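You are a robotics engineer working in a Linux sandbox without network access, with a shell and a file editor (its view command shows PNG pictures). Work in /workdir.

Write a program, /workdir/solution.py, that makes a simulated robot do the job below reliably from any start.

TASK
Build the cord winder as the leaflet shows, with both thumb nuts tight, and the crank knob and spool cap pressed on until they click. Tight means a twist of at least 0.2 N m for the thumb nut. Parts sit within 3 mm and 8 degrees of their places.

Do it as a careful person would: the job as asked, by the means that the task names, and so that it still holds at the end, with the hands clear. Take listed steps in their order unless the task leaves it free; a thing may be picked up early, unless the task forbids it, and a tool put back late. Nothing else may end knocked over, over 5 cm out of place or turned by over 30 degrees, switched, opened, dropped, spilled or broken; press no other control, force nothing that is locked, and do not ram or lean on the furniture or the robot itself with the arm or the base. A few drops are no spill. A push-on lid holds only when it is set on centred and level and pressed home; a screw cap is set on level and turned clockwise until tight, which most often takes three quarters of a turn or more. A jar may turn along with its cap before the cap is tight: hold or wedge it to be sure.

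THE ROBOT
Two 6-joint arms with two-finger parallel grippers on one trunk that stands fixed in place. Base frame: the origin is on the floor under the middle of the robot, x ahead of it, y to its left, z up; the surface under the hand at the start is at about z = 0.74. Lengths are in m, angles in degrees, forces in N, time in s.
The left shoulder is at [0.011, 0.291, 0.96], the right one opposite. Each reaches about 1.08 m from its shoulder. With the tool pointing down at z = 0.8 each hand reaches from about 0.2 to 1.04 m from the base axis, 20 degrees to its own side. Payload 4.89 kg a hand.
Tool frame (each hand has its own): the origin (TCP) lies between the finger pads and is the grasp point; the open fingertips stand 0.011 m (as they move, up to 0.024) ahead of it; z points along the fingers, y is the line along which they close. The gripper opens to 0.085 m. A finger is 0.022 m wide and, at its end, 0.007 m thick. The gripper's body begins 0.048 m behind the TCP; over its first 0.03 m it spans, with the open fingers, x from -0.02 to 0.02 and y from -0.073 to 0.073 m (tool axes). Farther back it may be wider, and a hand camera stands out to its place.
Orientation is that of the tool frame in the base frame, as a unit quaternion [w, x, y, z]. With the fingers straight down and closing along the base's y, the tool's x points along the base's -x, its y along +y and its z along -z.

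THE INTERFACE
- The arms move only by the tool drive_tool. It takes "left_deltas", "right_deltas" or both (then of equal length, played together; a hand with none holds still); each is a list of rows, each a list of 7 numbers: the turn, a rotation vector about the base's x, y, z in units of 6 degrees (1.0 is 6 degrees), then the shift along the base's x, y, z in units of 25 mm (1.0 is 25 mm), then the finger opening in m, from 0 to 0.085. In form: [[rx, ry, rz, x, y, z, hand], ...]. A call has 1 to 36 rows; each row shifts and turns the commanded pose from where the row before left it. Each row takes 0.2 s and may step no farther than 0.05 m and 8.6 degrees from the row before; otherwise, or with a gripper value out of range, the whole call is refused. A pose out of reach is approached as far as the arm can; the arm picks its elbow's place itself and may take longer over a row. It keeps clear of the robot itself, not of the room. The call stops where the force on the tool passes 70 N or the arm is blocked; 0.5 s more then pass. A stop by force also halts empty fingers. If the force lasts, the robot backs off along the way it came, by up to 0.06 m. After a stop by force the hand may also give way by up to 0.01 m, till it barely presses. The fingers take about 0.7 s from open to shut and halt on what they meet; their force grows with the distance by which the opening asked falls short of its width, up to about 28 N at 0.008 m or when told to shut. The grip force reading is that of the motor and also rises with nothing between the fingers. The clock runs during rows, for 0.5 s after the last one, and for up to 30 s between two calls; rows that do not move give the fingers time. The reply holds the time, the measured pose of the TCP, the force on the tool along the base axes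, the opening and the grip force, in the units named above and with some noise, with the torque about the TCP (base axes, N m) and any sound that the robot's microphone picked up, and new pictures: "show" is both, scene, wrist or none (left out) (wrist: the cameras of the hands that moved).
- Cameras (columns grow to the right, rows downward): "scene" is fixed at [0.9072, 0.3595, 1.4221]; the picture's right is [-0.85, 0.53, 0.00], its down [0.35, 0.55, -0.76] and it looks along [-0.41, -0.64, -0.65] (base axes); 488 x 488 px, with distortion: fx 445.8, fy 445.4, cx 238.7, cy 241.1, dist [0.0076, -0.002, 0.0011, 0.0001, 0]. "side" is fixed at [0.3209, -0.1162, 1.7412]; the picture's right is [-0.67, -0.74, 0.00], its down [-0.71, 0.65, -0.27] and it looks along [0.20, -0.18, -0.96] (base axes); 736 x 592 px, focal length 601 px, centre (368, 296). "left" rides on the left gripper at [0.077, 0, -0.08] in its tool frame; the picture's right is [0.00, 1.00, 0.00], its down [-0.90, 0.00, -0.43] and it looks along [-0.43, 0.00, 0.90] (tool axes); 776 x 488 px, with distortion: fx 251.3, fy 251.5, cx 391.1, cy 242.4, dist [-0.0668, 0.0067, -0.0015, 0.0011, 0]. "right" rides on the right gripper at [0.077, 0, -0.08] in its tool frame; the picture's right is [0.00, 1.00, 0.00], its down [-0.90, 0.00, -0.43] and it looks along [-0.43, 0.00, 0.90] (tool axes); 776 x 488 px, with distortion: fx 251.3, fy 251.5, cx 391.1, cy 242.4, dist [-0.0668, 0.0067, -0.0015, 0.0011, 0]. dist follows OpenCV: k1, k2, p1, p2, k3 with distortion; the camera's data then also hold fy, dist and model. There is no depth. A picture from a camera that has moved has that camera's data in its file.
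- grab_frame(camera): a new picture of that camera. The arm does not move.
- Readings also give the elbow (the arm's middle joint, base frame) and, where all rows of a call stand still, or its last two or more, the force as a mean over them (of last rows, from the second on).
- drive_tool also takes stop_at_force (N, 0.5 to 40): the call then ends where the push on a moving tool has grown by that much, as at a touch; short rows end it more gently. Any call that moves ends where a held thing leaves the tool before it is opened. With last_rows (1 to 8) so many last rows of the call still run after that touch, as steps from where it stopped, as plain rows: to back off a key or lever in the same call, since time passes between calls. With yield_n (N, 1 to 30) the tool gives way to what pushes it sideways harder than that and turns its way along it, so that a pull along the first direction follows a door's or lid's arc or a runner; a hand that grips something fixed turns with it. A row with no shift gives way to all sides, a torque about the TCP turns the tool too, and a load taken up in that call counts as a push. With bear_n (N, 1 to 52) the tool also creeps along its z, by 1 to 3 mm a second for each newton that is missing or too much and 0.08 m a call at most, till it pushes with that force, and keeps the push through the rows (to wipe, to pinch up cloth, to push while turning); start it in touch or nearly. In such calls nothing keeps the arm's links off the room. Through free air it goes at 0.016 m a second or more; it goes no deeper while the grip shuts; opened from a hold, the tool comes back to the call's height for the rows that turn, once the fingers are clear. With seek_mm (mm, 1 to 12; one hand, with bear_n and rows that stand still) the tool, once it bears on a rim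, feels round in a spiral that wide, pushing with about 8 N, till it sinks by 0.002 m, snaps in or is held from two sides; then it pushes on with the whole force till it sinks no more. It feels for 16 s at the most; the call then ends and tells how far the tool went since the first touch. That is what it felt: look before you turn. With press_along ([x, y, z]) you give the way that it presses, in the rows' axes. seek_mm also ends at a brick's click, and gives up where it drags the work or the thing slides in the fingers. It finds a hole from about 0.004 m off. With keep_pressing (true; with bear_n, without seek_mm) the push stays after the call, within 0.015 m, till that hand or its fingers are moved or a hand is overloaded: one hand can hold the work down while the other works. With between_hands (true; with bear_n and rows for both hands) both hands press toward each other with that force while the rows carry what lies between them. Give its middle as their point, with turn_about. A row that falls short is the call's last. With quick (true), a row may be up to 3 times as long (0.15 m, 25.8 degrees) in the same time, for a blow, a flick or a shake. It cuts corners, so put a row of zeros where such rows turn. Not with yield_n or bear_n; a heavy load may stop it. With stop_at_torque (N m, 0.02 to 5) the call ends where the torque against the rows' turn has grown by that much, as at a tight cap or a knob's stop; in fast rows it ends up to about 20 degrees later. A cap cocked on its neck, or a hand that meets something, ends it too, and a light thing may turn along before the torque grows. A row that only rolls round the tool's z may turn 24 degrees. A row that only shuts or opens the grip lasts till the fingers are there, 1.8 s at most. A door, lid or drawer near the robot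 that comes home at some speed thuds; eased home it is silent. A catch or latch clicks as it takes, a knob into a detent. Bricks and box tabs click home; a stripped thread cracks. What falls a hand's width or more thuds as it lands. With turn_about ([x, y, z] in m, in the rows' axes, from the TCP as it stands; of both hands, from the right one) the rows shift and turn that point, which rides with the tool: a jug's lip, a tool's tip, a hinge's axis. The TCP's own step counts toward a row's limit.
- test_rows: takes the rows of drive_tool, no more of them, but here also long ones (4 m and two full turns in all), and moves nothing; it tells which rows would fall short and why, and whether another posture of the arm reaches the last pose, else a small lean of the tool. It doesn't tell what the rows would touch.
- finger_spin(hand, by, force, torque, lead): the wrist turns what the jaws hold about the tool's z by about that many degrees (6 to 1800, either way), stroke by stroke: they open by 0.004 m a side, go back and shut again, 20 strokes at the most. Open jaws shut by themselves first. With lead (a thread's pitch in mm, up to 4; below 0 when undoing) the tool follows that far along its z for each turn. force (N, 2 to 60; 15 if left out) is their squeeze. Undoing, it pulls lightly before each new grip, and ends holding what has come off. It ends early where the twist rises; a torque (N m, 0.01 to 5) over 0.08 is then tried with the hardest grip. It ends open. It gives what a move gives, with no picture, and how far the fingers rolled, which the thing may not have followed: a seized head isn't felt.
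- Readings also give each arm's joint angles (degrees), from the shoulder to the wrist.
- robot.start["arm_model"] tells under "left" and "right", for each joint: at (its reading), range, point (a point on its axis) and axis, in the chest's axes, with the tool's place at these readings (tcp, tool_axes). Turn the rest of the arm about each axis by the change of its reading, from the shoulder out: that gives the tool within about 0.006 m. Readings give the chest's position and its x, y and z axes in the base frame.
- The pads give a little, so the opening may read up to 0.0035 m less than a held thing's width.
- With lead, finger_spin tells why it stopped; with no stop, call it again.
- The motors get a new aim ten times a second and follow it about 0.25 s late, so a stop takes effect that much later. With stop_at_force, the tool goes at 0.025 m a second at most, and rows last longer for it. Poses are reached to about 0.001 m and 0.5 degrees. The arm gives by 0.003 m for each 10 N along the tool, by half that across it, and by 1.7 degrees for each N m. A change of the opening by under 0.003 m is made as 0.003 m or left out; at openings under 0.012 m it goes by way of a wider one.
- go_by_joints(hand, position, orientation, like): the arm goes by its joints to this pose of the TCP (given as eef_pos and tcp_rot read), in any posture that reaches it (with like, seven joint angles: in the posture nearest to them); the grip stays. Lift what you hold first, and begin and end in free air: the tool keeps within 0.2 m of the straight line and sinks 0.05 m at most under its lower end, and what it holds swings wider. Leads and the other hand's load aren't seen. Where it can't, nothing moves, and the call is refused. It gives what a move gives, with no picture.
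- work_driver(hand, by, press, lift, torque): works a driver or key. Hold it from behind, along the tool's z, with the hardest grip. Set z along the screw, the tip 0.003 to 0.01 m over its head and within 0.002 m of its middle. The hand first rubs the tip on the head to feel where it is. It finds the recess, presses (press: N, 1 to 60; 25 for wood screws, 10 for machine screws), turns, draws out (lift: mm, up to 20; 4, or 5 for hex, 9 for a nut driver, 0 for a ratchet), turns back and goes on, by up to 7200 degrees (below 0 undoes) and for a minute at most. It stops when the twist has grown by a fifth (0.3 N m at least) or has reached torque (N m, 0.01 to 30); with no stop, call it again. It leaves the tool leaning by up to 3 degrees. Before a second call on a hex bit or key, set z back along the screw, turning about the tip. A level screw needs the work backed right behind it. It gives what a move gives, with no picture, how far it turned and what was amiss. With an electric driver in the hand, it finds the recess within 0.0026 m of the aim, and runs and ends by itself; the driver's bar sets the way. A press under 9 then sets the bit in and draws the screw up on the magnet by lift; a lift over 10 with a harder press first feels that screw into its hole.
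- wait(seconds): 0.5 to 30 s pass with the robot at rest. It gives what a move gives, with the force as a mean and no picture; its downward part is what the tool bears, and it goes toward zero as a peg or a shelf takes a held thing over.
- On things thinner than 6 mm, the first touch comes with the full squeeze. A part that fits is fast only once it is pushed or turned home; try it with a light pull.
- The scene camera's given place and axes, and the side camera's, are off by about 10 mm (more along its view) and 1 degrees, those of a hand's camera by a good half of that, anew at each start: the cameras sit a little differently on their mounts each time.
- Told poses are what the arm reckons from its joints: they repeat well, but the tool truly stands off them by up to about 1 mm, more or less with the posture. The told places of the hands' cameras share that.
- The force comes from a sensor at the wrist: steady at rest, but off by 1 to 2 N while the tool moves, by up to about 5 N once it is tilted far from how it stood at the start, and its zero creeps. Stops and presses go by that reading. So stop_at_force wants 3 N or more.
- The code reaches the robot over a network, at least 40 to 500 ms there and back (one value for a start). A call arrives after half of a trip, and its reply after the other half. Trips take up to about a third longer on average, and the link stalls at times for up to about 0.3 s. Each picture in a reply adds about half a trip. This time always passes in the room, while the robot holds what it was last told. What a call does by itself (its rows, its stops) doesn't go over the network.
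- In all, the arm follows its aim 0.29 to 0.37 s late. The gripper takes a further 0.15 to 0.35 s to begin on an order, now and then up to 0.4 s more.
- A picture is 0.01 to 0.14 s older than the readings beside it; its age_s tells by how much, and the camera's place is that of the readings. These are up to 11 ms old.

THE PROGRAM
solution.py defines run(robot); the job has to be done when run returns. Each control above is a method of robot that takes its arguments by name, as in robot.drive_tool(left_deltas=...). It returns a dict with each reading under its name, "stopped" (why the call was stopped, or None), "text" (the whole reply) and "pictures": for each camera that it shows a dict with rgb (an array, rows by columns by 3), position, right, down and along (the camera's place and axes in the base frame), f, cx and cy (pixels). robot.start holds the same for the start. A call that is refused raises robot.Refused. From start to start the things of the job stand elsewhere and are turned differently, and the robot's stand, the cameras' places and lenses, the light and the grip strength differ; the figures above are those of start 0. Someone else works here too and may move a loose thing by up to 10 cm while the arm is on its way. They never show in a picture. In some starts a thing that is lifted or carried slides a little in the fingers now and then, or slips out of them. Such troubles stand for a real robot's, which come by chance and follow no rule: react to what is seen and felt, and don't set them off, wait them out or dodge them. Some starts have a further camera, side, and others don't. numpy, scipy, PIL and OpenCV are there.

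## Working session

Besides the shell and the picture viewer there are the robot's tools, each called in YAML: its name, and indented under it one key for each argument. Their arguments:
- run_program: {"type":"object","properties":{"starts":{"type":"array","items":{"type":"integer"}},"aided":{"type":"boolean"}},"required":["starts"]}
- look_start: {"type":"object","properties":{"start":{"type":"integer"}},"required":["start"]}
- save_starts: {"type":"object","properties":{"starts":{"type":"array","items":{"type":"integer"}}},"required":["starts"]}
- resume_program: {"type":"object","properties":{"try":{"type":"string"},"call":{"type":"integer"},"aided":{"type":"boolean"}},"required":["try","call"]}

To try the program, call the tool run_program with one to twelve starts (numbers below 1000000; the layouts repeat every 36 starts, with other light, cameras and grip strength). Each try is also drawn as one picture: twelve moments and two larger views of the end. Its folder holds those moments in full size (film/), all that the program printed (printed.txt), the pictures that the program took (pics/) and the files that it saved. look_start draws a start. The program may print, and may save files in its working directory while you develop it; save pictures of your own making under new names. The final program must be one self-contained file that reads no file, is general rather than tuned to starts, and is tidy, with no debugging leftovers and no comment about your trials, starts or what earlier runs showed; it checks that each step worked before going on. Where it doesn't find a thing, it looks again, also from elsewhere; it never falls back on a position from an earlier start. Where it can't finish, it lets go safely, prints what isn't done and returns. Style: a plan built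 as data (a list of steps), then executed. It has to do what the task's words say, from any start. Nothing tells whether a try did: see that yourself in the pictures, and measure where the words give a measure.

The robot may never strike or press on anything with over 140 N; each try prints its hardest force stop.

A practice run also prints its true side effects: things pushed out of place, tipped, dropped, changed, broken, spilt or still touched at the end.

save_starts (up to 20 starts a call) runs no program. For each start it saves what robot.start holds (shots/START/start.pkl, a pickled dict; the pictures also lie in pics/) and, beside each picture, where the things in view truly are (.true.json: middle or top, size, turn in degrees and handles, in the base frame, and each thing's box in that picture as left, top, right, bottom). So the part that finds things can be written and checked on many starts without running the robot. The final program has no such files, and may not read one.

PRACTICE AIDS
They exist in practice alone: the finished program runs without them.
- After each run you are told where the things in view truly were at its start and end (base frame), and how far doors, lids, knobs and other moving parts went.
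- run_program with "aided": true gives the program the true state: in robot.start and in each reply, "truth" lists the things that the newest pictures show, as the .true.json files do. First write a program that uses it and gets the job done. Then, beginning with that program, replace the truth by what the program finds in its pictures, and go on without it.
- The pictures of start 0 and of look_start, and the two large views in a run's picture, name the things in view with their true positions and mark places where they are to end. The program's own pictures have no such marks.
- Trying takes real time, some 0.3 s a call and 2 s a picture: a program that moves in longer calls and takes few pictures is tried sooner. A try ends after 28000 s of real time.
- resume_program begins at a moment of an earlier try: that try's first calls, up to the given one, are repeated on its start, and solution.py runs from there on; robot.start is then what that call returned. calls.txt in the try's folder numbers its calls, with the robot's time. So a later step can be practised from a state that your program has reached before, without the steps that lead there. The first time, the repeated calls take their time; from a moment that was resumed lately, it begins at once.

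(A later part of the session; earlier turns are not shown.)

```bash
cd /workdir && cat src/c_finding.py src/d_hand.py
```

```text
# ---------------------------------------------------------------- finding things

CELL = 4 * MM
PAINT_OF = {"base": "green", "leaflet": "white", "bridge": "white", "large gear": "white", "idler gear": "yellow",
            "thumb nut": "yellow", "spindle gear": "orange", "crank": "black", "spool cap": "black",
            "crank knob": "red", "spool": "blue", "cord guide": "grey"}
COARSE_TURNS = {"base": range(0, 180, 5), "leaflet": range(-130, -49, 5), "bridge": range(0, 180, 4),
                "crank": range(0, 360, 15)}
ROUGH_TURNS = {"cord guide": range(0, 180, 30)}
FINE_TURNS = {"base": (0, 180), "bridge": (0, 180), "large gear": range(0, 180, 2), "idler gear": range(0, 18, 2),
              "spindle gear": range(0, 60, 3), "spool": range(0, 60, 4)}


class Grid:
    """A grid of cells over the table."""

    def __init__(self, corner, counts):
        self.corner, self.counts = np.array(corner), np.array(counts)

    def place(self, cells):
        return self.corner + (np.asarray(cells) + 0.5) * CELL

    def distances(self, spot):
        return np.linalg.norm(self.place(np.moveaxis(np.indices(self.counts), 0, -1)) - spot[:2], axis=2)

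    def cells(self, points, split=1):
        """The indices of the cells under these points, in a grid that is split times finer."""
        return tuple(np.clip((points[:, :2] - self.corner) * (split / CELL), 0, self.counts * split - 1).astype(int).T)

    def paint_maps(self, views, paint, heights, blockers=()):
        """For each view and height: how well it sees each cell, and how likely the paint lies in that line of sight."""
        knots = self.place(np.moveaxis(np.indices(self.counts // 4), 0, -1) * 4 + 1.5)
        for view in views:
            layer, weights, paints = np.dstack([view.clear(blockers), view.painted(paint)]), [], []
            for height in heights:
                points = np.dstack([knots, np.full(knots.shape[:2], TABLE + height)])
                nearness = 0.1 / ((points - view.camera[:3, 3]) ** 2).sum(2)
                maps = cv2.resize(np.dstack([view.project(points), nearness]), tuple(self.counts[::-1]))
                sampled = view.sample(maps[..., :2], layer)
                weights.append(sampled[..., 0] * maps[..., 2])
                paints.append(sampled[..., 1])
            yield np.float32(weights), np.float32(paints)


WORK_AREA = Grid((0.26, -0.9), (240, 340))


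@functools.cache
def stencil(kind):
    """Level cuts through a thing: their heights, and weights that count its inside for it and its surround against."""
    shape = SHAPES[kind]
    half = int((np.linalg.norm(shape.corners[:, :2], axis=1).max() + 12 * MM) / CELL)
    cells = (np.moveaxis(np.indices((2 * half + 1,) * 2), 0, -1).reshape(-1, 2) - half) * CELL
    levels = np.arange(1 * MM, 7 * MM if kind == "leaflet" else shape.corners[:, 2].max(), 2 * MM)
    distance = np.array([shape.distance(np.c_[cells, np.full(len(cells), level)]) for level in levels])
    heights, distance = levels[2::4], np.minimum.accumulate(distance[::-1])[::-1][2::4]
    inside, around = distance < 0, (distance > 3 * MM) & (distance < 10 * MM)
    if kind == "leaflet":
        inside, around = inside & (cells[:, 1] < -60 * MM), around & (cells[:, 1] < -60 * MM)
    kept = inside.sum(1) > 0.1 * inside.sum(1).max()
    weights = inside[kept] / inside[kept].sum() - 0.7 * around[kept] / around[kept].sum()
    return heights[kept], np.float32(weights).reshape(-1, 2 * half + 1, 2 * half + 1)


def candidates(kind, views, blockers, most=5):
    """The poses at which the pictures best show the paint of such a thing in its shape, with their scores."""
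    heights, cuts = stencil(kind)
    seen, painted = 0.05, 0
    for weights, paints in WORK_AREA.paint_maps(views, PAINT_OF[kind], heights, blockers):
        seen, painted = seen + weights, painted + weights * paints
    turns, half = COARSE_TURNS.get(kind, [0]), cuts.shape[1] // 2
    scores = np.array([sum(cv2.filter2D(layer, -1, cv2.warpAffine(cut, turning, cut.shape), borderType=0)
                           for layer, cut in zip(painted / seen, cuts))
                       for turning in (cv2.getRotationMatrix2D((half, half), turn, 1) for turn in turns)])
    best, found = scores.max(0), []
    while len(found) < most and best.max() > 0.15:
        row, column = np.unravel_index(best.argmax(), best.shape)
        frame = pose((*WORK_AREA.place((row, column)), TABLE), turns[scores[:, row, column].argmax()])
        found.append((Thing(kind, frame), float(best[row, column])))
        cv2.circle(best, (int(column), int(row)), max(half - 1, 6), 0, -1)
    return found


def nearest(views, thing, count=4):
    showing = [view for view in views if view.shows(apply(thing.frame, thing.shape.points[::25])).mean() > 0.4]
    return sorted(showing, key=lambda view: np.linalg.norm(view.camera[:3, 3] - thing.middle))[:count]


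def overlaps(thing, other):
    return other.shape.distance(apply(inverse(other.frame) @ thing.frame, [(0, 0, 5 * MM)]))[0] < 3 * MM


def find(kind, views, known):
    """The likeliest thing of this kind that stands on the table and is none of the known things, or None."""
    best, best_merit = None, 0.12
    for thing, score in candidates(kind, views, [other for other in known if other.kind == "leaflet"]):
        if score < best_merit or any(overlaps(thing, other) for other in known):
            continue
        near = nearest(views, thing)
        try_out(thing, spun(thing.frame, ROUGH_TURNS.get(kind, [0])), near, known, ON_TABLE, WIDE)
        merit = score * agreement(thing, near, known)
        if merit > best_merit:
            best, best_merit = thing, merit
    if best and kind in ("base", "bridge"):
        find_turn(best, nearest(views, best), known)
    return best


def find_turn(thing, views, known):
    """Finds which way round a plate lies, or how teeth and flats stand."""
    try_out(thing, spun(thing.frame, FINE_TURNS.get(thing.kind, [0])), views, known, reaches=())


def clutter_map(views, known):
    """The cells of the work area in which no view shows bare table and no known thing stands."""
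    bare = np.max([(weights[0] > 0.1) * paints[0] for weights, paints in WORK_AREA.paint_maps(views, "wood", [0])], 0)
    taken = np.zeros(bare.shape, bool)
    for thing in known:
        taken[WORK_AREA.cells(apply(thing.frame, thing.shape.skin))] = True
    strange = ndimage.binary_opening((bare < 0.85) & ~ndimage.binary_dilation(taken, iterations=4), np.ones((3, 3)))
    return strange | ndimage.binary_closing(strange, np.ones((9, 9)))


# ---------------------------------------------------------------- finding a part however it lies

LOOKALIKES = [{"white", "grey"}, {"yellow", "orange"}, {"orange", "red"}]
SAME_BOTH_WAYS_UP = ("bridge", "idler gear", "spool")


def lookalikes(kind, things):
    pairs = [{PAINT_OF[kind], PAINT_OF[thing.kind]} for thing in things]
    return [thing for thing, pair in zip(things, pairs) if len(pair) == 1 or pair in LOOKALIKES or thing.kind == "leaflet"]


def lumps(kind, views, known, favour, most):
    """Where the pictures show a lump of this kind's paint that is none of the known things, the likeliest first."""
    heights, seen, painted = np.arange(6, 100, 6) * MM, 0, 0
    for weights, paints in WORK_AREA.paint_maps(views, PAINT_OF[kind], heights, lookalikes(kind, known)):
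        seen, painted = seen + (weights > 0.05), painted + (weights > 0.05) * paints
    size = min(0.5 * SHAPES[kind].radius, 15 * MM) / CELL
    filled = ndimage.gaussian_filter((painted / np.maximum(seen, 3)) ** 3, (0.7, size, size))
    filled *= 1 - 5 * heights[:, None, None]
    best, found = filled.max(0) * favour, []
    while len(found) < most and best.max() > 0.02:
        row, column = np.unravel_index(best.argmax(), best.shape)
        found.append(np.r_[WORK_AREA.place((row, column)), TABLE + heights[filled[:, row, column].argmax()]])
        cv2.circle(best, (int(column), int(row)), int(SHAPES[kind].radius / CELL + 5), 0, -1)
    return found


class Cutout:
    """A plane through a spot, square to a view's line of sight. Its cells hold votes for a paint and for edges."""

    def __init__(self, view, kind, spot, leeway, known):
        self.eye, radius = view.camera[:3, 3], SHAPES[kind].radius
        sight, depth, cell = unit(spot - self.eye), np.linalg.norm(spot - self.eye), min(radius / 16, 3 * MM)
        right = unit(np.cross(view.camera[:3, 1], sight))
        frame = pose(self.eye, axes=np.c_[right, np.cross(sight, right), sight])
        self.back, self.scale, self.cell = inverse(frame), depth / cell, cell
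        self.half, self.rim = int(1.4 * radius / cell), int(1.8 * leeway / cell) + 1
        span = np.arange(-self.half - self.rim, self.half + self.rim + 1) * cell
        points = apply(frame, np.stack(np.meshgrid(span, span, depth), axis=-1).reshape(-1, 3))
        pixels = view.project(points)
        shown = (view.shows(points, [thing for thing in known if thing.kind != "base"])
                 & view.shows(view.on_plane(pixels, TABLE), lookalikes(kind, known))).reshape(len(span), -1, 1)
        split = np.ceil(self.scale ** -1 * view.matrix[0, 0])
        pixels = cv2.resize(pixels.reshape(len(span), -1, 2), None, fx=split, fy=split)
        down, across = np.gradient(view.sample(pixels), axis=(0, 1))
        edges = ((across + 1j * down) ** 2).sum(2) / ((across ** 2 + down ** 2).sum(2) + 6 ** 2)
        votes = np.dstack([view.sample(pixels, view.painted(PAINT_OF[kind])) - 0.35, -edges.real, -edges.imag])
        votes = cv2.resize(np.float32(votes * [1, 1.5 * split, 1.5 * split]), shown.shape[:2], interpolation=cv2.INTER_AREA)
        self.votes = cv2.GaussianBlur(votes * shown, (0, 0), 0.7)

    def cells(self, points):
        local = apply(self.back, points)
        return local[:, :2] / local[:, 2:] * self.scale

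    def tally(self, thing, places):
        """The votes that a thing at the spot gathers when it is moved to each of the places."""
        shape, (area, edges) = thing.shape, (np.zeros((2 * self.half + 1,) * 2, kind) for kind in (np.uint8, complex))
        for solid in shape.bulk[0]:
            corners = np.int32((self.cells(apply(thing.frame, solid)) + self.half) * 16)
            cv2.fillConvexPoly(area, cv2.convexHull(corners), 1, shift=4)
        index = shape.seen_from(apply(inverse(thing.frame), self.eye), GLINTS)
        starts, ends = (self.cells(apply(thing.frame, shape.points[index] + shape.tangents[index] * along))
                        for along in (0, shape.stretch[index, None]))
        strokes = (ends - starts) @ (1, 1j)
        columns, rows = np.int32(starts + self.half + 0.5).clip(0, 2 * self.half).T
        np.add.at(edges, (rows, columns), strokes ** 2 / (np.abs(strokes) + 1e-9))
        votes = cv2.matchTemplate(self.votes, np.float32(np.dstack([area, edges.real, edges.imag])), cv2.TM_CCORR)
        columns, rows = np.int32(self.cells(places) + self.rim + 0.5).clip(0, 2 * self.rim).T
        return votes[rows, columns]


def likely_poses(kind, views, spot, known, most=10):
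    """Parts of this kind near a spot, each turned differently, that gather the most votes in all views."""
    chance, centre = np.random.default_rng(0), SHAPES[kind].bulk[1]
    trials = [Thing(kind, pose(axes=axes)) for axes in Rotation.random(300, chance).as_matrix()]
    trials += [trial.settled() for trial in trials]
    leeway = 14 * MM + 0.5 * SHAPES[kind].radius
    for scatter in np.radians((12, 6, 3)):
        cutouts = [Cutout(view, kind, spot, leeway, known) for view in views]
        places = spot + np.moveaxis(np.indices((17,) * 3) - 8, 0, -1).reshape(-1, 3) * leeway / 8
        merits, best = {}, []
        for trial in trials:
            trial.frame = pose(spot, axes=trial.frame[:3, :3]) @ pose(-centre)
            votes = sum(cutout.tally(trial, places) for cutout in cutouts)
            votes[places[:, 2] - spot[2] + apply(trial.frame, trial.shape.corners)[:, 2].min() < TABLE - 3 * MM] = -np.inf
            trial.frame, merits[trial] = pose(places[votes.argmax()] - spot) @ trial.frame, votes.max()
        for trial in sorted(trials, key=merits.get, reverse=True):
            axes = [2] + [0] * (kind in COARSE_TURNS)
            if len(best) < most and all(np.abs(trial.frame - other.frame)[:3, axes].max() > 0.3 for other in best):
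                best.append(trial)
        spot, leeway = best[0].centre, 0.6 * leeway
        trials = best + [trial.turned(turn) for trial in best for turn in chance.normal(0, scatter, (20, 3))]
    return best


def find_anyhow(kind, views, spot, known):
    """The part of this kind near a spot that the pictures bear out best, however it lies."""
    def best_of(trials):
        trials += [trial.settled() for trial in trials]
        for trial in trials:
            fit(trial, views, known, spread((6, 6, 0.3), (1, 1, 12)), (6, 4))
            fit(trial, views, known, ANYHOW, (4, 2.5, 1.5, 1.5))
        return max(trials, key=lambda trial: borne_out(trial, views, known, GLINTS) @ (1 + 0.1 * trial.at_rest(), -0.2))

    best = best_of(likely_poses(kind, views, spot, known))
    quarters = [axis * turn for axis in best.frame.T[:3, :3] for turn in np.radians((90, 180, 270))]
    best = best_of([best] + [best.turned(turn) for turn in quarters])
    if kind in SAME_BOTH_WAYS_UP and lean_of(best.frame) > 90:
        best.frame = best.frame @ pose(2 * best.shape.middle, axes=np.diag([1.0, -1, -1]))
    find_turn(best, views, known)
    fit(best, views, known, ANYHOW, (2, 1.5, 1.5))
    if best.at_rest():
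        best = best.settled()
        fit(best, views, known)
    return best


# ---------------------------------------------------------------- the arms

FINGERS_DOWN = np.diag([-1.0, 1, -1])
WIDE_OPEN = 0.085
STRIDE, LADEN_STRIDE, SWING, MOST_ROWS = 0.045, 0.016, 8.3, 36


def tool_pose(place, yaw, lean=(0, 0, 0)):
    """The tool pointing down, turned by yaw (0: camera towards the robot), then leant by a rotation vector."""
    return pose(place, axes=Rotation.from_rotvec(lean, degrees=True).as_matrix() @ pose(yaw=yaw)[:3, :3] @ FINGERS_DOWN)


def yaw_and_lean(tool):
    upright = pose(axes=tool[:3, :3] @ FINGERS_DOWN)
    lean = unit(np.cross(UP, upright[:3, 2])) * lean_of(upright)
    return yaw_of(nudged(upright, np.r_[0, 0, 0, -np.radians(lean)])), lean


class Hand:
    """One arm: its readings, the pose it was last told to take, and what it holds."""

    def __init__(self, robot, name):
        self.robot, self.name, self.reply = robot, name, robot.start
        self.side = 1 if name == "left" else -1
        self.pivot = np.array([0.06, 0.42 * self.side, 0.96])
        self.mount = Mount()
        self.opening = WIDE_OPEN
        self.aim, self.free_moves = self.frame, 1
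        self.load, self.hold, self.grasp, self.likeness = None, None, None, 0
        self.clicked = False

    def read(self, key):
        return np.array(self.reply[f"{self.name}_{key}"], float)

    @property
    def frame(self):
        w, x, y, z = self.read("tcp_rot")
        return pose(self.read("eef_pos"), axes=Rotation.from_quat([x, y, z, w]).as_matrix())

    def azimuth(self, tool):
        """The heading of the plane in which the arm folds when the tool is at this pose."""
        wrist = apply(tool, (0, 0, -0.242)) - self.pivot
        offset = np.arcsin(min(1.0, 0.1333 / np.hypot(*wrist[:2])))
        return np.degrees(np.arctan2(wrist[1], wrist[0]) + self.side * offset)

    def fold(self, tool):
        """How much farther the arm could stretch from this pose, and points along its wrist and forearm."""
        azimuth, wrist = self.azimuth(tool), apply(tool, (0, 0, -0.242))
        ahead, across = heading(azimuth), heading(azimuth + 90)
        joint = wrist + 0.0997 * unit(np.cross(across, tool[:3, 2]))
        reach = np.array([(joint - self.pivot) @ ahead, joint[2] - self.pivot[2]])
        span = np.linalg.norm(reach)
        rise = np.arctan2(*reach[::-1]) + np.arccos(np.clip((span ** 2 + 0.425 ** 2 - 0.392 ** 2) / (0.85 * span), -1, 1))
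        elbow = self.pivot + 0.425 * (np.cos(rise) * ahead + np.sin(rise) * UP)
        forearm = np.linspace(self.pivot + reach[0] * ahead + reach[1] * UP, elbow, 7)
        return 0.817 - span, np.vstack([wrist, joint, (joint + forearm[0]) / 2, forearm])

    def reaches(self, tool, spare=2 * MM):
        return spare < self.fold(tool)[0] < 0.61

    def roll(self, tool):
        """The wrist's roll at this pose, from the middle of its range."""
        return wrap(yaw_and_lean(tool)[0] - self.azimuth(tool))

    def between(self, start, end, stride=STRIDE, swing=SWING):
        """Evenly spaced poses after start up to end, along which the wrist stays inside its range."""
        ends = np.array([np.r_[tool[:3, 3], self.azimuth(tool) + self.roll(tool), yaw_and_lean(tool)[1]]
                         for tool in (start, end)])
        way = ends[1] - ends[0]
        count = int(np.ceil(max(np.linalg.norm(way[:3]) / stride, np.linalg.norm(way[3:]) / swing, 1)))
        return [tool_pose(at[:3], at[3], at[4:]) for at in np.linspace(*ends, count + 1)[1:]]

    def take(self, reply, free=False):
        """Notes a reply. After a touch the aim is where the tool got; in free air it is the mean of such readings."""
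        self.reply = reply
        self.clicked |= bool(re.search("heard:.*(snap|click)", reply["text"]))
        self.free_moves = self.free_moves + 1 if free else 1
        frame = self.frame
        miss = np.r_[frame[:3, 3] - self.aim[:3, 3], cv2.Rodrigues(frame[:3, :3] @ self.aim[:3, :3].T)[0].ravel()]
        self.aim = nudged(self.aim, miss / (min(self.free_moves, 4) if np.abs(miss[:3]).max() < 1.5 * MM else 1))
        if self.load:
            self.load.frame = frame @ self.hold
        return reply

    def drive(self, frames, **options):
        """Takes the tool through these poses, a row each, and tells why it stopped short, if it did."""
        for first in range(0, len(frames), MOST_ROWS):
            rows, aim = [], self.aim
            for frame in frames[first:first + MOST_ROWS]:
                turn = Rotation.from_matrix(frame[:3, :3] @ aim[:3, :3].T).as_rotvec(degrees=True)
                rows.append([*map(float, np.r_[turn / 6, (frame[:3, 3] - aim[:3, 3]) / 0.025, self.opening])])
                aim = frame
            last = first + MOST_ROWS >= len(frames)
            given = {key: value for key, value in options.items() if last or key != "show"}
            reply, self.aim = self.robot.drive_tool(**{f"{self.name}_deltas": rows}, **given), aim
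            touched = reply["stopped"] or "bear_n" in options or "yield_n" in options
            if last or touched:
                self.take(reply, free=not touched)
            if reply["stopped"]:
                return reply["stopped"]
        return None

    def go(self, *waypoints, stride=None, swing=SWING, rest=1, **options):
        frames, stride = [self.aim], stride or (LADEN_STRIDE if self.load else STRIDE)
        for waypoint in waypoints:
            frames += self.between(frames[-1], waypoint, stride, swing)
        return self.drive(frames[1:] + frames[-1:] * rest, **options)

    def settle(self, tool):
        """Goes to a pose near by, and once more if it came off it."""
        self.go(tool)
        if np.linalg.norm((self.frame - tool)[:3, 3]) > 0.8 * MM:
            self.go(tool)

    def feel_down(self, depth, force=4, stride=2 * MM):
        """Goes straight down until it meets something, and tells whether it did."""
        return bool(self.go(raised(self.aim, -depth), stride=stride, stop_at_force=force))

    def roll_by(self, *strokes, **options):
        """Rolls the upright tool briskly; each stroke is a turn and the opening kept during it."""
        rows = []
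        for turn, opening in strokes:
            count = max(1, int(np.ceil(abs(turn) / 23)))
            rows += [[0, 0, float(turn) / count / 6, 0, 0, 0, opening]] * count
            self.aim, self.opening = nudged(self.aim, np.radians([0, 0, 0, 0, 0, turn])), opening
        reply = self.robot.drive_tool(**{f"{self.name}_deltas": rows}, **options)
        return self.take(reply, free=not reply["stopped"])["stopped"]

    def set_fingers(self, opening, **options):
        self.opening = min(opening, WIDE_OPEN)
        self.drive([self.aim] * 2, **options)

    def view(self):
        return View(self.reply["pictures"][self.name], self.mount, float(self.read("width")))

    def look(self, *waypoints):
        """Goes by the waypoints, if any, and takes a picture once the arm is at rest."""
        if self.go(*waypoints, rest=2, show="wrist"):
            self.go(rest=2, show="wrist")
        return self.view()
```

```bash
cd /workdir && cat src/e_planning.py src/f_bench.py
```

```text
# ---------------------------------------------------------------- grasps and free space

CLUTTER_HEIGHT = 0.085
FINGER_ROOM, RELEASE_ROOM = 24 * MM, 10 * MM
LEANS = (-40, -30, -20, -10, 0, 10, 20, 30, 40, 45, 50)


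class Grip(NamedTuple):
    """Where the pads may bear on a part: the width between them, and a stretch of an axis (all in mm)."""
    width: float
    low: float
    high: float
    turns: tuple = range(0, 360, 10)    # the tool's turns about the axis
    axis: np.ndarray = pose()           # the frame, in the part's own, whose z is that axis


# A part is built in with its first grip; the others serve to move it or to stand it up.
GRIPS = {
    "base": [Grip(17.6, 15, 27, axis=pose((x * MM, 0, 0))) for x in STUDS],
    "large gear": [Grip(17.6, 11.8, 22.5), Grip(55.2, 1.8, 10)],
    "spindle gear": [Grip(16, 11.8, 22.5), Grip(27.2, 1.8, 10)],
    "idler gear": [Grip(43.2, 1.8, 10, range(9, 360, 18))],
    "bridge": [Grip(31.7, 1.8, 10, (0, 180)), Grip(10, -14, 14, (0, 180), nudged(pose(), (0, 0, 5 * MM, np.pi / 2, 0, 0)))],
    "thumb nut": [Grip(25.4, 3, 14)],
    "crank": [Grip(23.8, 2, 14, (0, 180)), Grip(56.8, 2, 14, (90, 270), pose((16.5 * MM, 0, 0)))],
    "crank knob": [Grip(18.6, 7, 24)],
    "spool": [Grip(45.8, 1.2, 3), Grip(45.8, 37.1, 40.2)],
    "spool cap": [Grip(23.7, 3, 11.8)],
    "cord guide": [Grip(23.9, 5, 22, (0, 180)), Grip(18, 5, 22, (90, 270))],
}


class Grasp(NamedTuple):
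    """The tool's pose in a part's frame and the width between the pads. Only a grasp with no drawback is for building."""
    tool: np.ndarray
    width: float
    drawback: float = 0
    room: float = FINGER_ROOM

    @property
    def opening(self):
        return min(self.width + self.room, WIDE_OPEN)


@functools.cache
def upright_grasps(kind):
    grip = GRIPS[kind][0]
    place = (grip.low * MM + fingertip(grip.width * MM)) * UP
    return [Grasp(grip.axis @ tool_pose(place, turn), grip.width * MM) for turn in grip.turns]


def way_up(axis):
    """The way up, in the tool's frame, that comes nearest to a held part's axis and keeps the gripper off the table."""
    lean = np.clip(np.arctan2(axis[0], abs(axis[1]) - axis[2]), *np.radians((LEANS[0], LEANS[-1])))
    side = np.clip(axis[1], -0.6, 0.6)
    return np.array([np.sin(lean), side / np.sqrt(1 - side ** 2), -np.cos(lean)]) * np.sqrt(1 - side ** 2)


def pinch(part, grip, axes):
    """The grasp with these tool axes that holds a part best as it lies and lets it be stood up best, or None."""
    tips = np.array([(x, 0, z) for x in np.arange(-10, 11, 2.5) for z in (0, 2, 4, 6, 9, 12)]) * MM
    line = apply(part.frame @ grip.axis, np.linspace(grip.low, grip.high, 12)[:, None] * MM * UP)
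    middle, half, axis = line.mean(0), grip.width / 2 * MM, part.frame[:3, 2] @ axes
    line, body = ((points - middle) @ axes for points in (line, apply(part.frame, part.shape.skin)))

    def clearance(up):
        return tips @ up - np.abs(up[:2]) @ (11 * MM, half + 18 * MM) - (body @ up).min() - 1.5 * MM

    def between_pads(points, across, along):
        offsets = points - tips[:, None]
        return (np.abs(offsets[..., 0]) < across * MM) & (offsets[..., 2] < along * MM)

    near = body[(np.abs(body[:, 0]) < 30 * MM) & (np.abs(body[:, 1]) < half + 30 * MM)]
    blocked = (between_pads(near[np.abs(near[:, 1]) > half + 1.2 * MM], 12.5, 1.2).any(1)
               | (near[:, 2].min() - tips[:, 2] < -68 * MM) | (clearance(axes[2]) < 0))
    covered = between_pads(line, 9, -1.5).mean(1) * max(1, (grip.high - grip.low) / 7)
    up = way_up(axis)
    costs = (12 * np.maximum(0, 1 - covered) + np.maximum(0, -clearance(up)) / (2 * MM)
             + (np.abs(tips[:, 0]) - np.minimum(tips[:, 2], 6 * MM)) / (10 * MM) + np.where(blocked | (covered < 0.3), np.inf, 0))
    if costs.min() == np.inf:
        return None
    lean, lean_after, left_over = np.degrees(np.arccos(np.clip((-axes[2, 2], -up[2], up @ axis), -1, 1)))
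    tool = pose(middle, axes=axes) @ pose(tips[costs.argmin()] - fingertip(2 * half) * UP)
    return Grasp(inverse(part.frame) @ tool, 2 * half, 10 + costs.min() + (lean + lean_after) / 12 + left_over / 3)


def pinches(part):
    """The grasps of a part as it lies, with the tool leaning about the line along which it closes."""
    for grip in GRIPS[part.kind]:
        for turn in grip.turns:
            closing = (part.frame @ grip.axis)[:3, :3] @ heading(turn + 90)
            down = unit(closing[2] * closing - UP)
            for lean in LEANS if abs(closing[2]) < 0.6 else ():
                leaning = Rotation.from_euler("y", lean, degrees=True).as_matrix()
                grasp = pinch(part, grip, np.c_[np.cross(closing, down), closing, down] @ leaning)
                if grasp:
                    yield grasp


class Terrain:
    """The height of all that stands on the table; what is not known by name counts as high as a carton."""

    def __init__(self, things, clutter):
        known = np.full(WORK_AREA.counts * 2, TABLE, np.float32)
        for thing in things:
            points = apply(thing.frame, thing.shape.skin)
            np.maximum.at(known, WORK_AREA.cells(points, 2), np.float32(points[:, 2]))
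        self.heights = {False: known,
                        True: np.maximum(known, np.float32(TABLE + CLUTTER_HEIGHT * clutter.repeat(2, 0).repeat(2, 1)))}
        self.grown = functools.cache(self.grown)

    def grown(self, margin, wary):
        size = 2 * round(2 * margin / CELL) + 1
        form = cv2.MORPH_ELLIPSE if size < 30 else cv2.MORPH_RECT
        return cv2.dilate(self.heights[wary], cv2.getStructuringElement(form, (size, size)))

    def room(self, points, margin, wary=True):
        """How far each point lies above what stands within the margin of it."""
        return points[:, 2] - self.grown(margin, wary)[WORK_AREA.cells(points, 2)]

    def crowding(self, points, margins=(4 * MM, 10 * MM, 16 * MM, 24 * MM)):
        """Grows with the number of points that come near something."""
        cells = WORK_AREA.cells(points, 2)
        return sum(np.log1p((points[:, 2] < self.grown(margin, True)[cells]).sum()) * weight
                   for margin, weight in zip(margins, (3, 1.5, 0.7, 0.3)))

    def hazard(self, hand, tool, opening, headroom=0.1):
        """A measure of the risk in bringing the tool straight down to this pose; infinite if it cannot be done."""
        slack, arm = hand.fold(tool)
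        roll = abs(hand.roll(tool))
        if roll > 164 or not hand.reaches(tool, 6 * MM) or not hand.reaches(raised(tool, headroom)):
            return np.inf
        points = apply(tool, gripper(round(opening / MM)).skin[::2])
        if self.room(points, 2 * MM, False).min() < 0 or self.room(arm, 50 * MM, False).min() < 55 * MM:
            return np.inf
        return (self.crowding(points) + 5 * (self.room(arm, 60 * MM).min() < 70 * MM)
                + max(0, 25 - slack / MM) / 6 + (roll / 150) ** 2)

    def route(self, hand, goal):
        """The waypoints of the lowest safe way to the goal: up, across over all that stands between, and down."""
        body = gripper(round(hand.opening / MM)).skin[::3]
        if hand.load:
            body = np.vstack([body, apply(hand.hold, hand.load.shape.skin)])
        clearance = 15 * MM if hand.load else 40 * MM
        start, routes = hand.aim, []
        straight = [start] + hand.between(start, goal, 20 * MM)
        for inward in (0, 0.06, 0.12, 0.2) if len(straight) > 4 else (0,):
            via = pose((-inward, 0, 0)) @ straight[len(straight) // 2]
            first = [start] + hand.between(start, via, 20 * MM)
            steps = first + hand.between(via, goal, 20 * MM)
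            rooms = [min(self.room(apply(tool, body), 20 * MM).min(),
                         self.room(hand.fold(tool)[1], 60 * MM).min() - 55 * MM) for tool in steps]
            heights = [tool[2, 3] + max(0, clearance - room) for tool, room in zip(steps, rooms)]
            hull = ConvexHull([*enumerate(heights), (0, 0), (len(steps) - 1, 0)])
            peaks = sorted(index for index in hull.vertices if index < len(steps))
            heights = np.interp(range(len(steps)), peaks, np.take(heights, peaks))
            steps = [raised(tool, height - tool[2, 3]) for tool, height in zip(steps, heights)]
            cost = heights.max() + 0.3 * inward + np.mean([not hand.reaches(tool) for tool in steps])
            routes.append((cost, [steps[index] for index in sorted({*peaks, len(first) - 1})] + [goal]))
        return min(routes, key=lambda route: route[0])[1]


# ---------------------------------------------------------------- knowing, fetching and setting down

LOOKOUTS = {
    "left": [(0.52, 0.06, -35, 0), (0.78, 0.08, 0, 8), (0.74, 0.22, 45, 0)],
    "right": [(0.52, -0.58, 0, 0), (0.72, -0.68, -45, 0), (0.86, -0.52, 0, 8), (0.84, -0.22, 0, 8),
              (0.70, -0.12, 60, 0), (0.52, -0.24, 0, 0), (0.69, -0.36, 0, 0)],
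}
LOOKOUT_HEIGHT = 1.05
STOCK = ["leaflet", "base", "bridge", "large gear", "idler gear", "spool", "spindle gear", "crank", "spool cap",
         "crank knob", "cord guide", "thumb nut", "thumb nut"]
CONVINCING, PLAUSIBLE = 0.42, 0.25


class Setback(Exception):
    """Something went wrong that another attempt may mend."""


def cheapest(options):
    """The option whose first entry is the least."""
    return min(options, key=lambda option: option[0], default=(np.inf,))


class Bench:
    """The two hands and what they know of the table."""

    def __init__(self, robot):
        self.left, self.right = Hand(robot, "left"), Hand(robot, "right")
        self.things, self.built = [], []
        self.clutter = np.zeros(WORK_AREA.counts, bool)

    def named(self, kind):
        return next((thing for thing in self.things if thing.kind == kind), None)

    def besides(self, *parts):
        return [thing for thing in self.things if thing not in parts]

    def terrain(self, *without):
        return Terrain(self.besides(self.left.load, self.right.load, *without), self.clutter)

    def park(self, hand):
        place = np.array([0.36, 0.52 * hand.side, LOOKOUT_HEIGHT])
        if np.linalg.norm(hand.aim[:3, 3] - place) > 0.02:
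            hand.go(*self.terrain().route(hand, tool_pose(place, 0)))

    def travel(self, hand, goal):
        """Takes the hand to the goal over all that stands in the way, and returns the picture from there."""
        self.park(self.left if hand is self.right else self.right)
        for _ in range(2):
            view = hand.look(*self.terrain().route(hand, goal))
            self.check_hold(hand)
            if np.linalg.norm((view.tool - goal)[:3, 3]) < 6 * MM:
                return view
        raise Setback(f"the {hand.name} hand did not get where it was sent")

    def check_hold(self, hand):
        if hand.load and hand.read("width") < hand.grasp.width - 5 * MM:
            part, hand.load = hand.load, None
            part.frame, part.known = part.settled().frame, LOST
            if hand.read("width") > 3 * MM:
                hand.feel_down(hand.aim[2, 3] - TABLE)
                hand.set_fingers(hand.grasp.opening)
            raise Setback(f"the {part.kind} slipped from the fingers")

    def overview(self):
        views = []
        for hand, other in ((self.left, self.right), (self.right, self.left)):
            self.park(other)
            hand.go(raised(hand.aim, LOOKOUT_HEIGHT - hand.aim[2, 3]))
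            hand.opening = WIDE_OPEN
            views += [hand.look(tool_pose((x, y, LOOKOUT_HEIGHT), yaw, -pitch * heading(yaw + 90)))
                      for x, y, yaw, pitch in LOOKOUTS[hand.name]]
        return views

    def take_stock(self, views, kinds):
        """Finds those of these things that are not yet known."""
        for number, kind in enumerate(kinds):
            if sum(thing.kind == kind for thing in self.things) <= kinds[:number].count(kind):
                thing = find(kind, views, self.things)
                self.things += [thing] if thing else []

    def survey(self):
        """Looks over the whole table; before building begins, it learns from what it finds how the cameras sit."""
        views = self.overview()
        if not self.built:
            for kinds, reaches in ((["base"], (12, 8, 5, 3)), (STOCK[:6], (10, 7, 4, 2.5)), (STOCK, (5, 3, 2, 1.5))):
                self.things = []
                self.take_stock(views, kinds)
                calibrate(self.besides(self.named("leaflet")), views, reaches)
            self.things = []
        self.take_stock(views, STOCK)
        self.clutter = clutter_map(views, self.things)

    def viewpoint(self, hand, spot, roll, height, back):
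        """A safe pose from which to look at a spot: the tool stands back from it, and this high at the least."""
        terrain, azimuth, options = self.terrain(), hand.azimuth(tool_pose(spot, 0)), []
        for inward in np.arange(-0.1, 0.4, 0.02):
            place = np.r_[spot[:2], TABLE + height] - back * heading(azimuth + roll) - inward * heading(azimuth)
            tool = tool_pose(place, azimuth + roll)
            lift = max(0, 25 * MM - terrain.room(apply(tool, gripper(85).skin[::3]), 20 * MM).min(),
                       80 * MM - terrain.room(hand.fold(tool)[1], 60 * MM).min())
            in_reach = hand.reaches(raised(tool, lift)) and hand.reaches(raised(tool, lift + 0.04))
            options.append((abs(inward) + lift + (not in_reach), raised(tool, lift)))
        return cheapest(options)[1]

    def look_round(self, spot, height=0.23, back=0.0, hand=None):
        """Pictures of a spot from three sides."""
        right, left = (np.hypot(*(spot - each.pivot)[:2]) for each in (self.right, self.left))
        hand = hand or (self.right if right < max(0.9, left) else self.left)
        hand.opening = WIDE_OPEN
        rolls = np.array([110, 0, -110]) * (1 if hand.roll(hand.aim) > 0 else -1)
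        return [self.travel(hand, self.viewpoint(hand, spot, roll, height, back)) for roll in rolls]

    def examine(self, part, spot):
        """Takes close pictures of a spot, fits the part to them however it lies, and tells how well it fits."""
        part.frame, others = pose((*spot[:2], TABLE)), self.besides(part)
        views = self.look_round(spot, 0.045 + part.shape.radius, 0.04)
        spot, *_ = lumps(part.kind, views, others, WORK_AREA.distances(spot) < 0.03, 1) + [spot]
        part.frame = find_anyhow(part.kind, views, spot, others).frame
        return agreement(part, views, others)

    def hunt(self, part):
        """Finds a lost part: round the place where it was last known, and failing that all over the table."""
        last, sightings = part.centre, []
        favour = (1 - 0.8 * ndimage.binary_dilation(self.clutter, iterations=2)) / (1 + 25 * WORK_AREA.distances(last) ** 2)
        for look in (lambda: self.look_round(last), self.overview):
            for spot in lumps(part.kind, look(), self.besides(part), favour, 4):
                favour = favour * (WORK_AREA.distances(spot) > 0.025)
                sightings.append((-self.examine(part, spot), part.frame))
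                if -sightings[-1][0] > CONVINCING:
                    part.known = CLOSELY
                    return
        if -cheapest(sightings)[0] > PLAUSIBLE + 0.05:
            part.frame, part.known = cheapest(sightings)[1], CLOSELY
        else:
            self.things.remove(part)
            raise Setback(f"the {part.kind} is not to be found")

    def loose(self, kind):
        """The loose part of this kind to take next: one that is lost or has fallen, or else the nearest."""
        if not any(thing.kind == kind for thing in self.besides(*self.built)):
            self.survey()
        part = min((thing for thing in self.besides(*self.built) if thing.kind == kind), default=None,
                   key=lambda thing: (thing.stands(), np.linalg.norm(thing.middle - self.right.pivot)))
        if part is None:
            raise Setback(f"no {kind} is to be seen")
        if part.known == LOST:
            self.hunt(part)
        return part

    def recognise(self, part, view):
        """Fits a part to a close picture, and finds it lost if it is not there."""
        rough = part.known == ROUGHLY
        if rough:
            try_out(part, spun(part.frame, ROUGH_TURNS.get(part.kind, [0])), [view], self.things, ON_TABLE, WIDE)
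            find_turn(part, [view], self.things)
        frames = [pose((x * MM, y * MM, 0)) @ part.frame for x in (0, -1.5, 1.5) for y in (0, -1.5, 1.5)]
        try_out(part, frames, [view], self.things)
        there = agreement(part, [view], self.things) > (CONVINCING if rough else PLAUSIBLE)
        part.known = CLOSELY if there else LOST
        if not there:
            raise Setback(f"the {part.kind} is not where it was")

    def choose_grasp(self, part, onward):
        """The safest hand and grasp; onward rates what is to follow a grasp."""
        terrain, surroundings = self.terrain(), self.terrain(part)

        def rated(hand, grasp):
            tool = part.frame @ grasp.tool
            cost = terrain.hazard(hand, tool, grasp.opening) + abs(hand.roll(tool) - hand.roll(hand.aim)) / 120
            if cost < np.inf and grasp.drawback and surroundings.hazard(hand, tool, grasp.width) == np.inf:
                cost = np.inf
            return cost + grasp.drawback + onward(grasp), hand, grasp

        options = [rated(self.right, grasp) for grasp in upright_grasps(part.kind) if part.stands()]
        for room, fair in ((FINGER_ROOM, 12), (RELEASE_ROOM, 45)):
            if cheapest(options)[0] > fair:
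                options += [rated(hand, grasp._replace(room=room, drawback=grasp.drawback + 2 * (hand is self.left)))
                            for grasp in pinches(part) for hand in (self.right, self.left)]
        if cheapest(options)[0] == np.inf:
            part.known = LOST
            raise Setback(f"no hand can get at the {part.kind}")
        return cheapest(options)[1:]

    def pick_up(self, part, onward):
        """Takes hold of a part with one of the hands, and returns that hand."""
        for height in (0.1, 0.05):
            hand, grasp = self.choose_grasp(part, onward)
            hand.opening = grasp.opening
            self.recognise(part, self.travel(hand, raised(part.frame @ grasp.tool, height)))
        self.close_on(hand, part, grasp)
        return hand

    def close_on(self, hand, part, grasp):
        """Lowers the open fingers round a part, shuts them, and finds how it sits between them."""
        tool = part.frame @ grasp.tool
        hand.go(raised(tool, 0.045), tool, stride=4 * MM, stop_at_force=6)
        if hand.frame[2, 3] < tool[2, 3] + 2.5 * MM:
            hand.set_fingers(0, show="wrist")
        if abs(hand.read("width") - grasp.width) > 2.5 * MM:
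            hand.set_fingers(grasp.opening)
            part.known = LOST
            raise Setback(f"the fingers did not close on the {part.kind} as they should")
        view = hand.view()
        closing = unit(view.tool[:3, 1] * (1, 1, 0))
        centred, across = pose(closing * ((view.tool - tool)[:3, 3] @ closing)) @ part.frame, np.cross(closing, UP)
        hand.likeness = try_out(part, shifted(centred, across, (0, -1.2, 1.2, -2.4, 2.4)), [view], self.things)
        if hand.likeness < PLAUSIBLE:
            hand.likeness = try_out(part, shifted(centred, across, np.arange(-9, 9.1, 1.5)), [view], self.things)
        hand.load, hand.hold, hand.grasp = part, inverse(view.tool) @ part.frame, grasp

    def review_hold(self, hand, view):
        """Fits the part in the fingers to a picture, and tells whether it sits there as it did."""
        part, slides = hand.load, [length for length in np.arange(-10, 10.1, 0.5) if abs(length) > 1.9]
        slid = Thing(part.kind, view.tool @ hand.hold)
        likeness = try_out(part, [slid.frame], [view], self.things)
        has_slid = try_out(slid, shifted(slid.frame, view.tool[:3, 2], slides), [view], self.besides(part),
                           reaches=()) > 1.25 * likeness + 0.05
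        hand.hold = inverse(view.tool) @ (slid if has_slid else part).frame
        return not has_slid and likeness > 0.45 * hand.likeness

    def let_go(self, hand):
        hand.load = None
        hand.set_fingers(hand.grasp.width + RELEASE_ROOM)

    def resting_pose(self, hand, place, yaw):
        """The tool's pose with the held part on this place of the table, and as upright as it can be stood."""
        tool = tool_pose(place, yaw) @ nudged(pose(), np.r_[0, 0, 0, turn_between(way_up(hand.hold[:3, 2]), -UP)])
        part = Thing(hand.load.kind, tool @ hand.hold)
        lowest = min(apply(part.frame, part.shape.corners)[:, 2].min(),
                     apply(tool, gripper(round(hand.grasp.width / MM)).corners)[:, 2].min() - 1.5 * MM)
        return pose(place - (*part.centre[:2], lowest)) @ tool

    def set_down(self, hand):
        """Sets the held part down, as upright as may be, on a free spot where the right hand can take it again."""
        part, terrain = hand.load, self.terrain()
        rim = np.vstack([ring(radius, 2 * MM, sides=30) for radius in (0.01, 0.035, 0.06)])
        places = [np.array([x, y, TABLE]) for x in np.arange(0.47, 0.86, 0.03) for y in np.arange(-0.65, 0.1, 0.03)]
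        spots = sorted(((10 * np.linalg.norm(place - part.middle) + terrain.crowding(place + rim), place) for place in places
                        if 0.45 < np.hypot(*(place - self.right.pivot)[:2]) < 0.84), key=lambda spot: spot[0])
        options = []
        for cost, place in spots:
            for yaw in range(0, 360, 20):
                tool = self.resting_pose(hand, place, yaw)
                skin = apply(raised(tool, MM) @ hand.hold, part.shape.skin[::4])
                options.append((cost + terrain.hazard(hand, tool, hand.grasp.opening) + 10 * terrain.crowding(skin)
                                + abs(hand.roll(tool) - hand.roll(hand.aim)) / 60, place, yaw))
            if cheapest(options)[0] < cost + 4:
                break
        _, place, yaw = cheapest(options)
        self.review_hold(hand, self.travel(hand, raised(self.resting_pose(hand, place, yaw), 0.02)))
        hand.go(raised(self.resting_pose(hand, place, yaw), 0.012))
        self.put_down(hand)

    def put_down(self, hand):
        """Lowers the held part until it or a finger touches, and lets it go."""
        part = hand.load
        hand.feel_down(apply(part.frame, part.shape.corners)[:, 2].min() - TABLE + 0.012, 3)
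        self.check_hold(hand)
        self.let_go(hand)
        hand.set_fingers(hand.grasp.opening)
        upright = lean_of(part.frame) < 15 and abs(apply(part.frame, part.shape.corners)[:, 2].min() - TABLE) < 3 * MM
        part.frame, part.known = part.settled().frame, ROUGHLY if upright else LOST

    def fetch(self, kind, onward):
        """Gets a part upright into the right hand, standing it up or bringing it nearer first if need be."""
        for _ in range(5):
            hand = self.pick_up(self.loose(kind), onward)
            if not hand.grasp.drawback:
                return hand.load
            self.set_down(hand)
        raise Setback(f"the {kind} cannot be taken upright")

    def clear_hands(self):
        """Lets go safely of what is held, and lifts the hands off the work."""
        for hand in (self.left, self.right):
            for release in (self.set_down, self.put_down):
                with contextlib.suppress(Setback):
                    if hand.load:
                        release(hand)
            if hand.aim[2, 3] < 0.88:
                hand.go(raised(hand.aim, 0.88 - hand.aim[2, 3]))
```

```bash
cd /workdir && cat dev/wrap.py dev/logs.py dev/lg.sh build.sh; ls dev runs | head -120
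```

```text
# ======== dev logging (not part of the final program)
import pickle as _pickle, time as _time, traceback as _tb, builtins as _bi, os as _os
np.set_printoptions(precision=1,suppress=True,linewidth=200)
_LOG=open('dev.log','a'); _N=[0]; _VIEWS=[0]; _B=[None]; _T0=_time.process_time(); _CLOCK=[0]
def _say(*a): _bi.print('#%d t%.0f'%(_N[0],_CLOCK[0]),*a,file=_LOG,flush=True)
def print(*a): _bi.print('#%d'%_N[0],*a,flush=True); _say('PRINT',*a)
def _rel(a,b):
    d=inverse(a)@b; return np.r_[d[:3,3]*1000,np.degrees(cv2.Rodrigues(d[:3,:3])[0].ravel())]
class _Robot:
    def __init__(s,r): s.r=r; s.start=r.start; s.Refused=r.Refused
    def __getstate__(s): return {}
    def __getattr__(s,k):
        if k.startswith('__'): raise AttributeError(k)
        def f(**kw):
            r=getattr(s.r,k)(**kw); _N[0]+=1; _CLOCK[0]=r.get('clock',_CLOCK[0])
            h='left' if 'left_deltas' in kw else 'right'
            opts={a:b for a,b in kw.items() if not a.endswith('deltas') and a!='show'}
            extra=[l for l in r['text'].split('\n') if not l.startswith(('left','right','clock','chest','stopped'))]
            if (opts and opts.get('stop_at_torque',1)>.1) or r['stopped'] or extra:
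                _say('  ',k[:6],h,opts,np.array(r[h+'_eef_pos'])*1000,'F',np.array(r[h+'_force']),'w%.1f'%(r[h+'_width']*1000),'Tz %.3f'%r[h+'_wrist_torque'][2] if 'stop_at_torque' in opts else '',(r['stopped'] or '').split('; the comm')[0].replace('the force on the tool changed by as much as was asked','force')[:220],'|'.join(extra)[:200])
            for hh,p in r.get('pictures',{}).items():
                q=dict(p); q['rgb']=cv2.imencode('.png',p['rgb'])[1]
                b=_B[0]
                _pickle.dump(dict(picture=q,hand=hh,width=r[hh+'_width'],truth=r.get('truth'),mount=getattr(b,hh).mount.step,things=[(t.kind,t.frame) for t in b.things],built=[b.things.index(t) for t in b.built]),open('v%d.pkl'%_N[0],'wb'))
            return r
        return f
def _trace(cls,name,after=None,before=None):
    f=getattr(cls,name)
    def g(self,*a,**k):
        st=before(self,*a) if before else None
        out=f(self,*a,**k)
        if after: after(self,out,st,*a)
        return out
    setattr(cls,name,g)
def _true(s,p):
    """error of a thing's middle against the newest truth"""
    T=[t for h in (s.left,s.right) for t in (h.reply.get('truth') or []) if {'winder base':'base','gear bridge':'bridge','empty spool':'spool'}.get(t['name'],t['name'])==p.kind]
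    if not T: return ''
    t=min(T,key=lambda t:np.linalg.norm(t['centre']-p.middle)); return 'true%s tilt %d'%((t['centre']-p.middle)*1000,t['tilt'])
_SH=[0]
_try_out=try_out
def try_out(*a,**k):
    _SH[0]=_try_out(*a,**k); return _SH[0]
def _trace2(cls,name,say,before=None):
    f=getattr(cls,name)
    def g(self,*a,**k):
        st=before(self,*a) if before else None
        try: out=f(self,*a,**k)
        except Setback: say(self,'SETBACK',st,*a); raise
        say(self,out,st,*a); return out
    setattr(cls,name,g)
_trace(Bench,'survey',lambda s,o,st:_say('survey',s.left.mount.step*1000,s.right.mount.step*1000,len(s.things),'missing',[k for k in set(STOCK) if sum(t.kind==k for t in s.things)<STOCK.count(k)]))
_trace2(Bench,'recognise',lambda s,o,st,p,v:_say(' recognise',p.kind,o or '',_rel(st,p.frame)[[0,1,5]],'%.2f'%agreement(p,[v],s.things)),lambda s,p,v:p.frame)
_trace(Bench,'choose_grasp',lambda s,o,st,p,*a:_say(' grasp',p.kind,o[0].name,'drawback %.0f lean %.0f roll %.0f'%(o[1].drawback,np.linalg.norm(yaw_and_lean(p.frame@o[1].tool)[1]),o[0].roll(p.frame@o[1].tool))))
_trace(Bench,'close_on',lambda s,o,st,h,p,g:_say(' held',p.kind,'w%.1f'%(h.read('width')*1000),_rel(inverse(g.tool),h.hold),'%.2f'%h.likeness))
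_trace(Bench,'review_hold',lambda s,o,st,h,v:_say(' hold',o,_rel(st,h.hold),'%.2f'%agreement(h.load,[v],s.things,CREASES)),lambda s,h,v:h.hold)
_trace(Bench,'examine',lambda s,o,st,p,spot:_say(' examined',p.kind,spot*1000,'->',p.middle*1000,'lean %.0f agr %.2f'%(lean_of(p.frame),o),_true(s,p)))
_trace(Bench,'put_down',lambda s,o,st,h:_say(' put down',st.kind,st.middle*1000,'lean %.0f known'%lean_of(st.frame),st.known),lambda s,h:h.load)
_trace(Builder,'fit_winder',lambda s,o,st,*a:_say(' base',_rel(st,s.base.frame)[[0,1,5]],'%.2f'%o),lambda s,*a:s.base.frame)
_trace(Builder,'study_base',lambda s,o,st,p:_say(' mount',s.right.mount.step*1000))
_trace(Builder,'lower',lambda s,o,st,p:_say(' lowered',min((_rel(f,s.right.load.frame) for f in s.seats(p)),key=lambda d:abs(d[5]))))
_trace(Builder,'wiggle',lambda s,o,st,*a:_say(' wiggle %.1f %.0f'%(a[0]*1000,a[1]),'sank %.1f'%((st-s.right.load.frame[2,3])*1000)),lambda s,*a:s.right.load.frame[2,3])
_trace(Builder,'free_arc',lambda s,o,st,p:_say(' arc',np.array(o)-yaw_of(s.base.frame)))
_trace(Builder,'run_down',lambda s,o,st,*a:_say(' ran down %.0f'%o))
_trace(Builder,'tighten',lambda s,o,st,*a:_say(' tight',o))
_trace(Builder,'thumb_home',lambda s,o,st,*a:_say(' thumb',o,'clicked',s.right.clicked))
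_trace2(Builder,'confirm',lambda s,o,st,step,p:_say(' confirmed',o or '',p.kind,'%.2f'%_SH[0],s.over_seat(step,p)*1000,'yaw %.1f'%yaw_of(inverse(s.base.frame)@p.frame)))
_trace2(Builder,'inspect',lambda s,o,st,step:_say(' inspected',o or ''))
def _save(s,step):
    _say('STEP',step.action,step.kind,'cpu %.0f'%(_time.process_time()-_T0))
    _pickle.dump(dict(step=PLAN.index(step),things=[(t.kind,t.frame,t in s.built,t.known) for t in s.things],order=[s.things.index(t) for t in s.built],clutter=s.clutter,hands=[(h.mount.step,h.aim,h.opening) for h in (s.left,s.right)]),open('state%d.pkl'%_N[0],'wb'))
_trace(Builder,'carry_out',None,_save)
_carry=Builder.carry_out
def _c(s,step):
    try: return _carry(s,step)
    except Impasse: raise
    except Exception: _say(_tb.format_exc()); _bi.print('CRASH',_tb.format_exc()[-600:]); raise
Builder.carry_out=_c
_RESUME=None
_init=Builder.__init__
def _new(s,robot):
    _init(s,robot); _B[0]=s
    if _RESUME:
        d=_pickle.load(open(_RESUME,'rb')); _N[0]=int(_RESUME.split('state')[-1][:-4]); del PLAN[:d['step']]
        for k,f,b,kn in d['things']:
            s.things.append(Thing(k,f)); s.things[-1].known=kn
        s.built=[s.things[i] for i in d['order']]
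        s.clutter=d['clutter']
        for h,(m,a,o) in zip((s.left,s.right),d['hands']): h.mount.step=m; h.mount.doubt=1.5*MM; h.aim=a; h.opening=o
Builder.__init__=_new
_run=run
def run(robot):
    try: _run(_Robot(robot))
    except Exception: _say(_tb.format_exc()); raise
    _say('END cpu %.0f'%(_time.process_time()-_T0))
exec(open('/workdir/dev/data.py').read())
np.set_printoptions(precision=1,suppress=True,linewidth=200)
def rundir(r):
    return r if os.path.isdir(str(r)) else glob.glob('/workdir/runs/%03d_start%s'%(int(str(r).split('_')[0]),(str(r).split('_')+['*'])[1]))[0]
def calls(r): return sorted(int(os.path.basename(f)[1:-4]) for f in glob.glob(rundir(r)+'/v*.pkl'))
def raw(r,n): return pickle.load(open(rundir(r)+'/v%d.pkl'%n,'rb'))
def getview(r,n):
    d=raw(r,n); p=dict(d['picture']); p['rgb']=cv2.imdecode(p['rgb'],1)
    m=Mount(); m.step=d['mount']; m.doubt=1.5*MM
    v=View(p,m,d['width']); v.rgb=p['rgb']; v.truth=d['truth']; v.things=[Thing(k,f) for k,f in d['things']]; v.hand=d['hand']
    return v
def rel(a,b):
    d=inverse(a)@b; return np.r_[d[:3,3]*1000,np.degrees(cv2.Rodrigues(d[:3,:3])[0].ravel())]
def crop(v,things,centre,half=70,S=4,blockers=(),label=''):
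    c=v.project(np.array([centre]))[0].astype(int); H,W=v.image.shape[:2]
    x=int(np.clip(c[0]-half,0,W-2*half)); y=int(np.clip(c[1]-half,0,H-2*half))
    im=draw(v,things,blockers,S,(x,y,x+2*half,y+2*half)); cv2.putText(im,str(label),(4,16),0,.55,(0,255,255),1); return im
def sheet(ims,cols,path='/workdir/t.png'):
    ims=list(ims); ims+= [np.zeros_like(ims[0])]*(-len(ims)%cols)
    cv2.imwrite(path,np.vstack([np.hstack(ims[i:i+cols]) for i in range(0,len(ims),cols)]))
def history(r,names):
    last={}
    for n in calls(r):
        for i,t in enumerate(raw(r,n)['truth'] or []):
            if t['name'] in names:
                s=(t['centre'],t['yaw'],t['tilt'],t['foot_top_z'])
                if s not in last.setdefault(t['name'],[])[-2:]: print(n,t['name'],*s); last[t['name']].append(s)
#!/bin/sh
# lg.sh run_start from to
awk -v a=$2 -v b=$3 '{n=substr($1,2)+0; if(n>=a&&n<=b) print}' runs/$(echo $1 | awk -F_ '{printf "%03d_start%s",$1,$2}')/dev.log | sed "s/drive_ right //; s/drive_ left/L/; s/'stop_at_force': /sf/; s/'bear_n': /bear/; s/stopped in row/row/; s/ (right hand)//; s/np.float64//g; s/  */ /g" | cut -c1-${4:-150}
#!/bin/sh
# ./build.sh            -> final solution.py ;  ./build.sh dev [state.pkl] [extra.py] -> with logging
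cd /workdir; cat src/*.py > solution.py
if [ "$1" = dev ]; then cat dev/wrap.py >> solution.py
  [ -n "$2" ] && echo "_RESUME='/workdir/$2'" >> solution.py
  [ -n "$3" ] && cat $3 >> solution.py
fi
python -m py_compile solution.py; rm -rf __pycache__
dev:
base.pkl
base2.pkl
data.py
drops.py
exp1.py
exp2.py
exp3.py
exp4.py
exp5.py
exp6.py
exp7.py
exp_common.py
explore1.py
explore2.py
explore3.py
held.py
hunt.sh
labelled.py
labels.pkl
lg.sh
lib.py
logs.py
measure.py
measure2.py
measure_guide.py
reach.py
survey.py
t_calib.py
t_col.py
t_find.py
t_hunt.py
t_plan.py
t_slide.py
t_survey.py
wrap.py
x_drop.py
x_stop.py
yaws.py

runs:
003_start0
004_start0
005_start1
005_start14
005_start2
005_start21
005_start24
005_start25
005_start26
005_start28
005_start32
005_start33
005_start6
005_start9
006_start0
007_start0
008_start0
009_start0
010_start0
011_start0
012_start0
013_start0
014_start0
015_start1
015_start14
015_start16
015_start21
015_start22
015_start25
015_start26
015_start28
015_start3
015_start32
015_start6
015_start9
016_start0
016_start14
016_start22
016_start26
016_start28
016_start32
016_start6
016_start9
017_start14
017_start2
```

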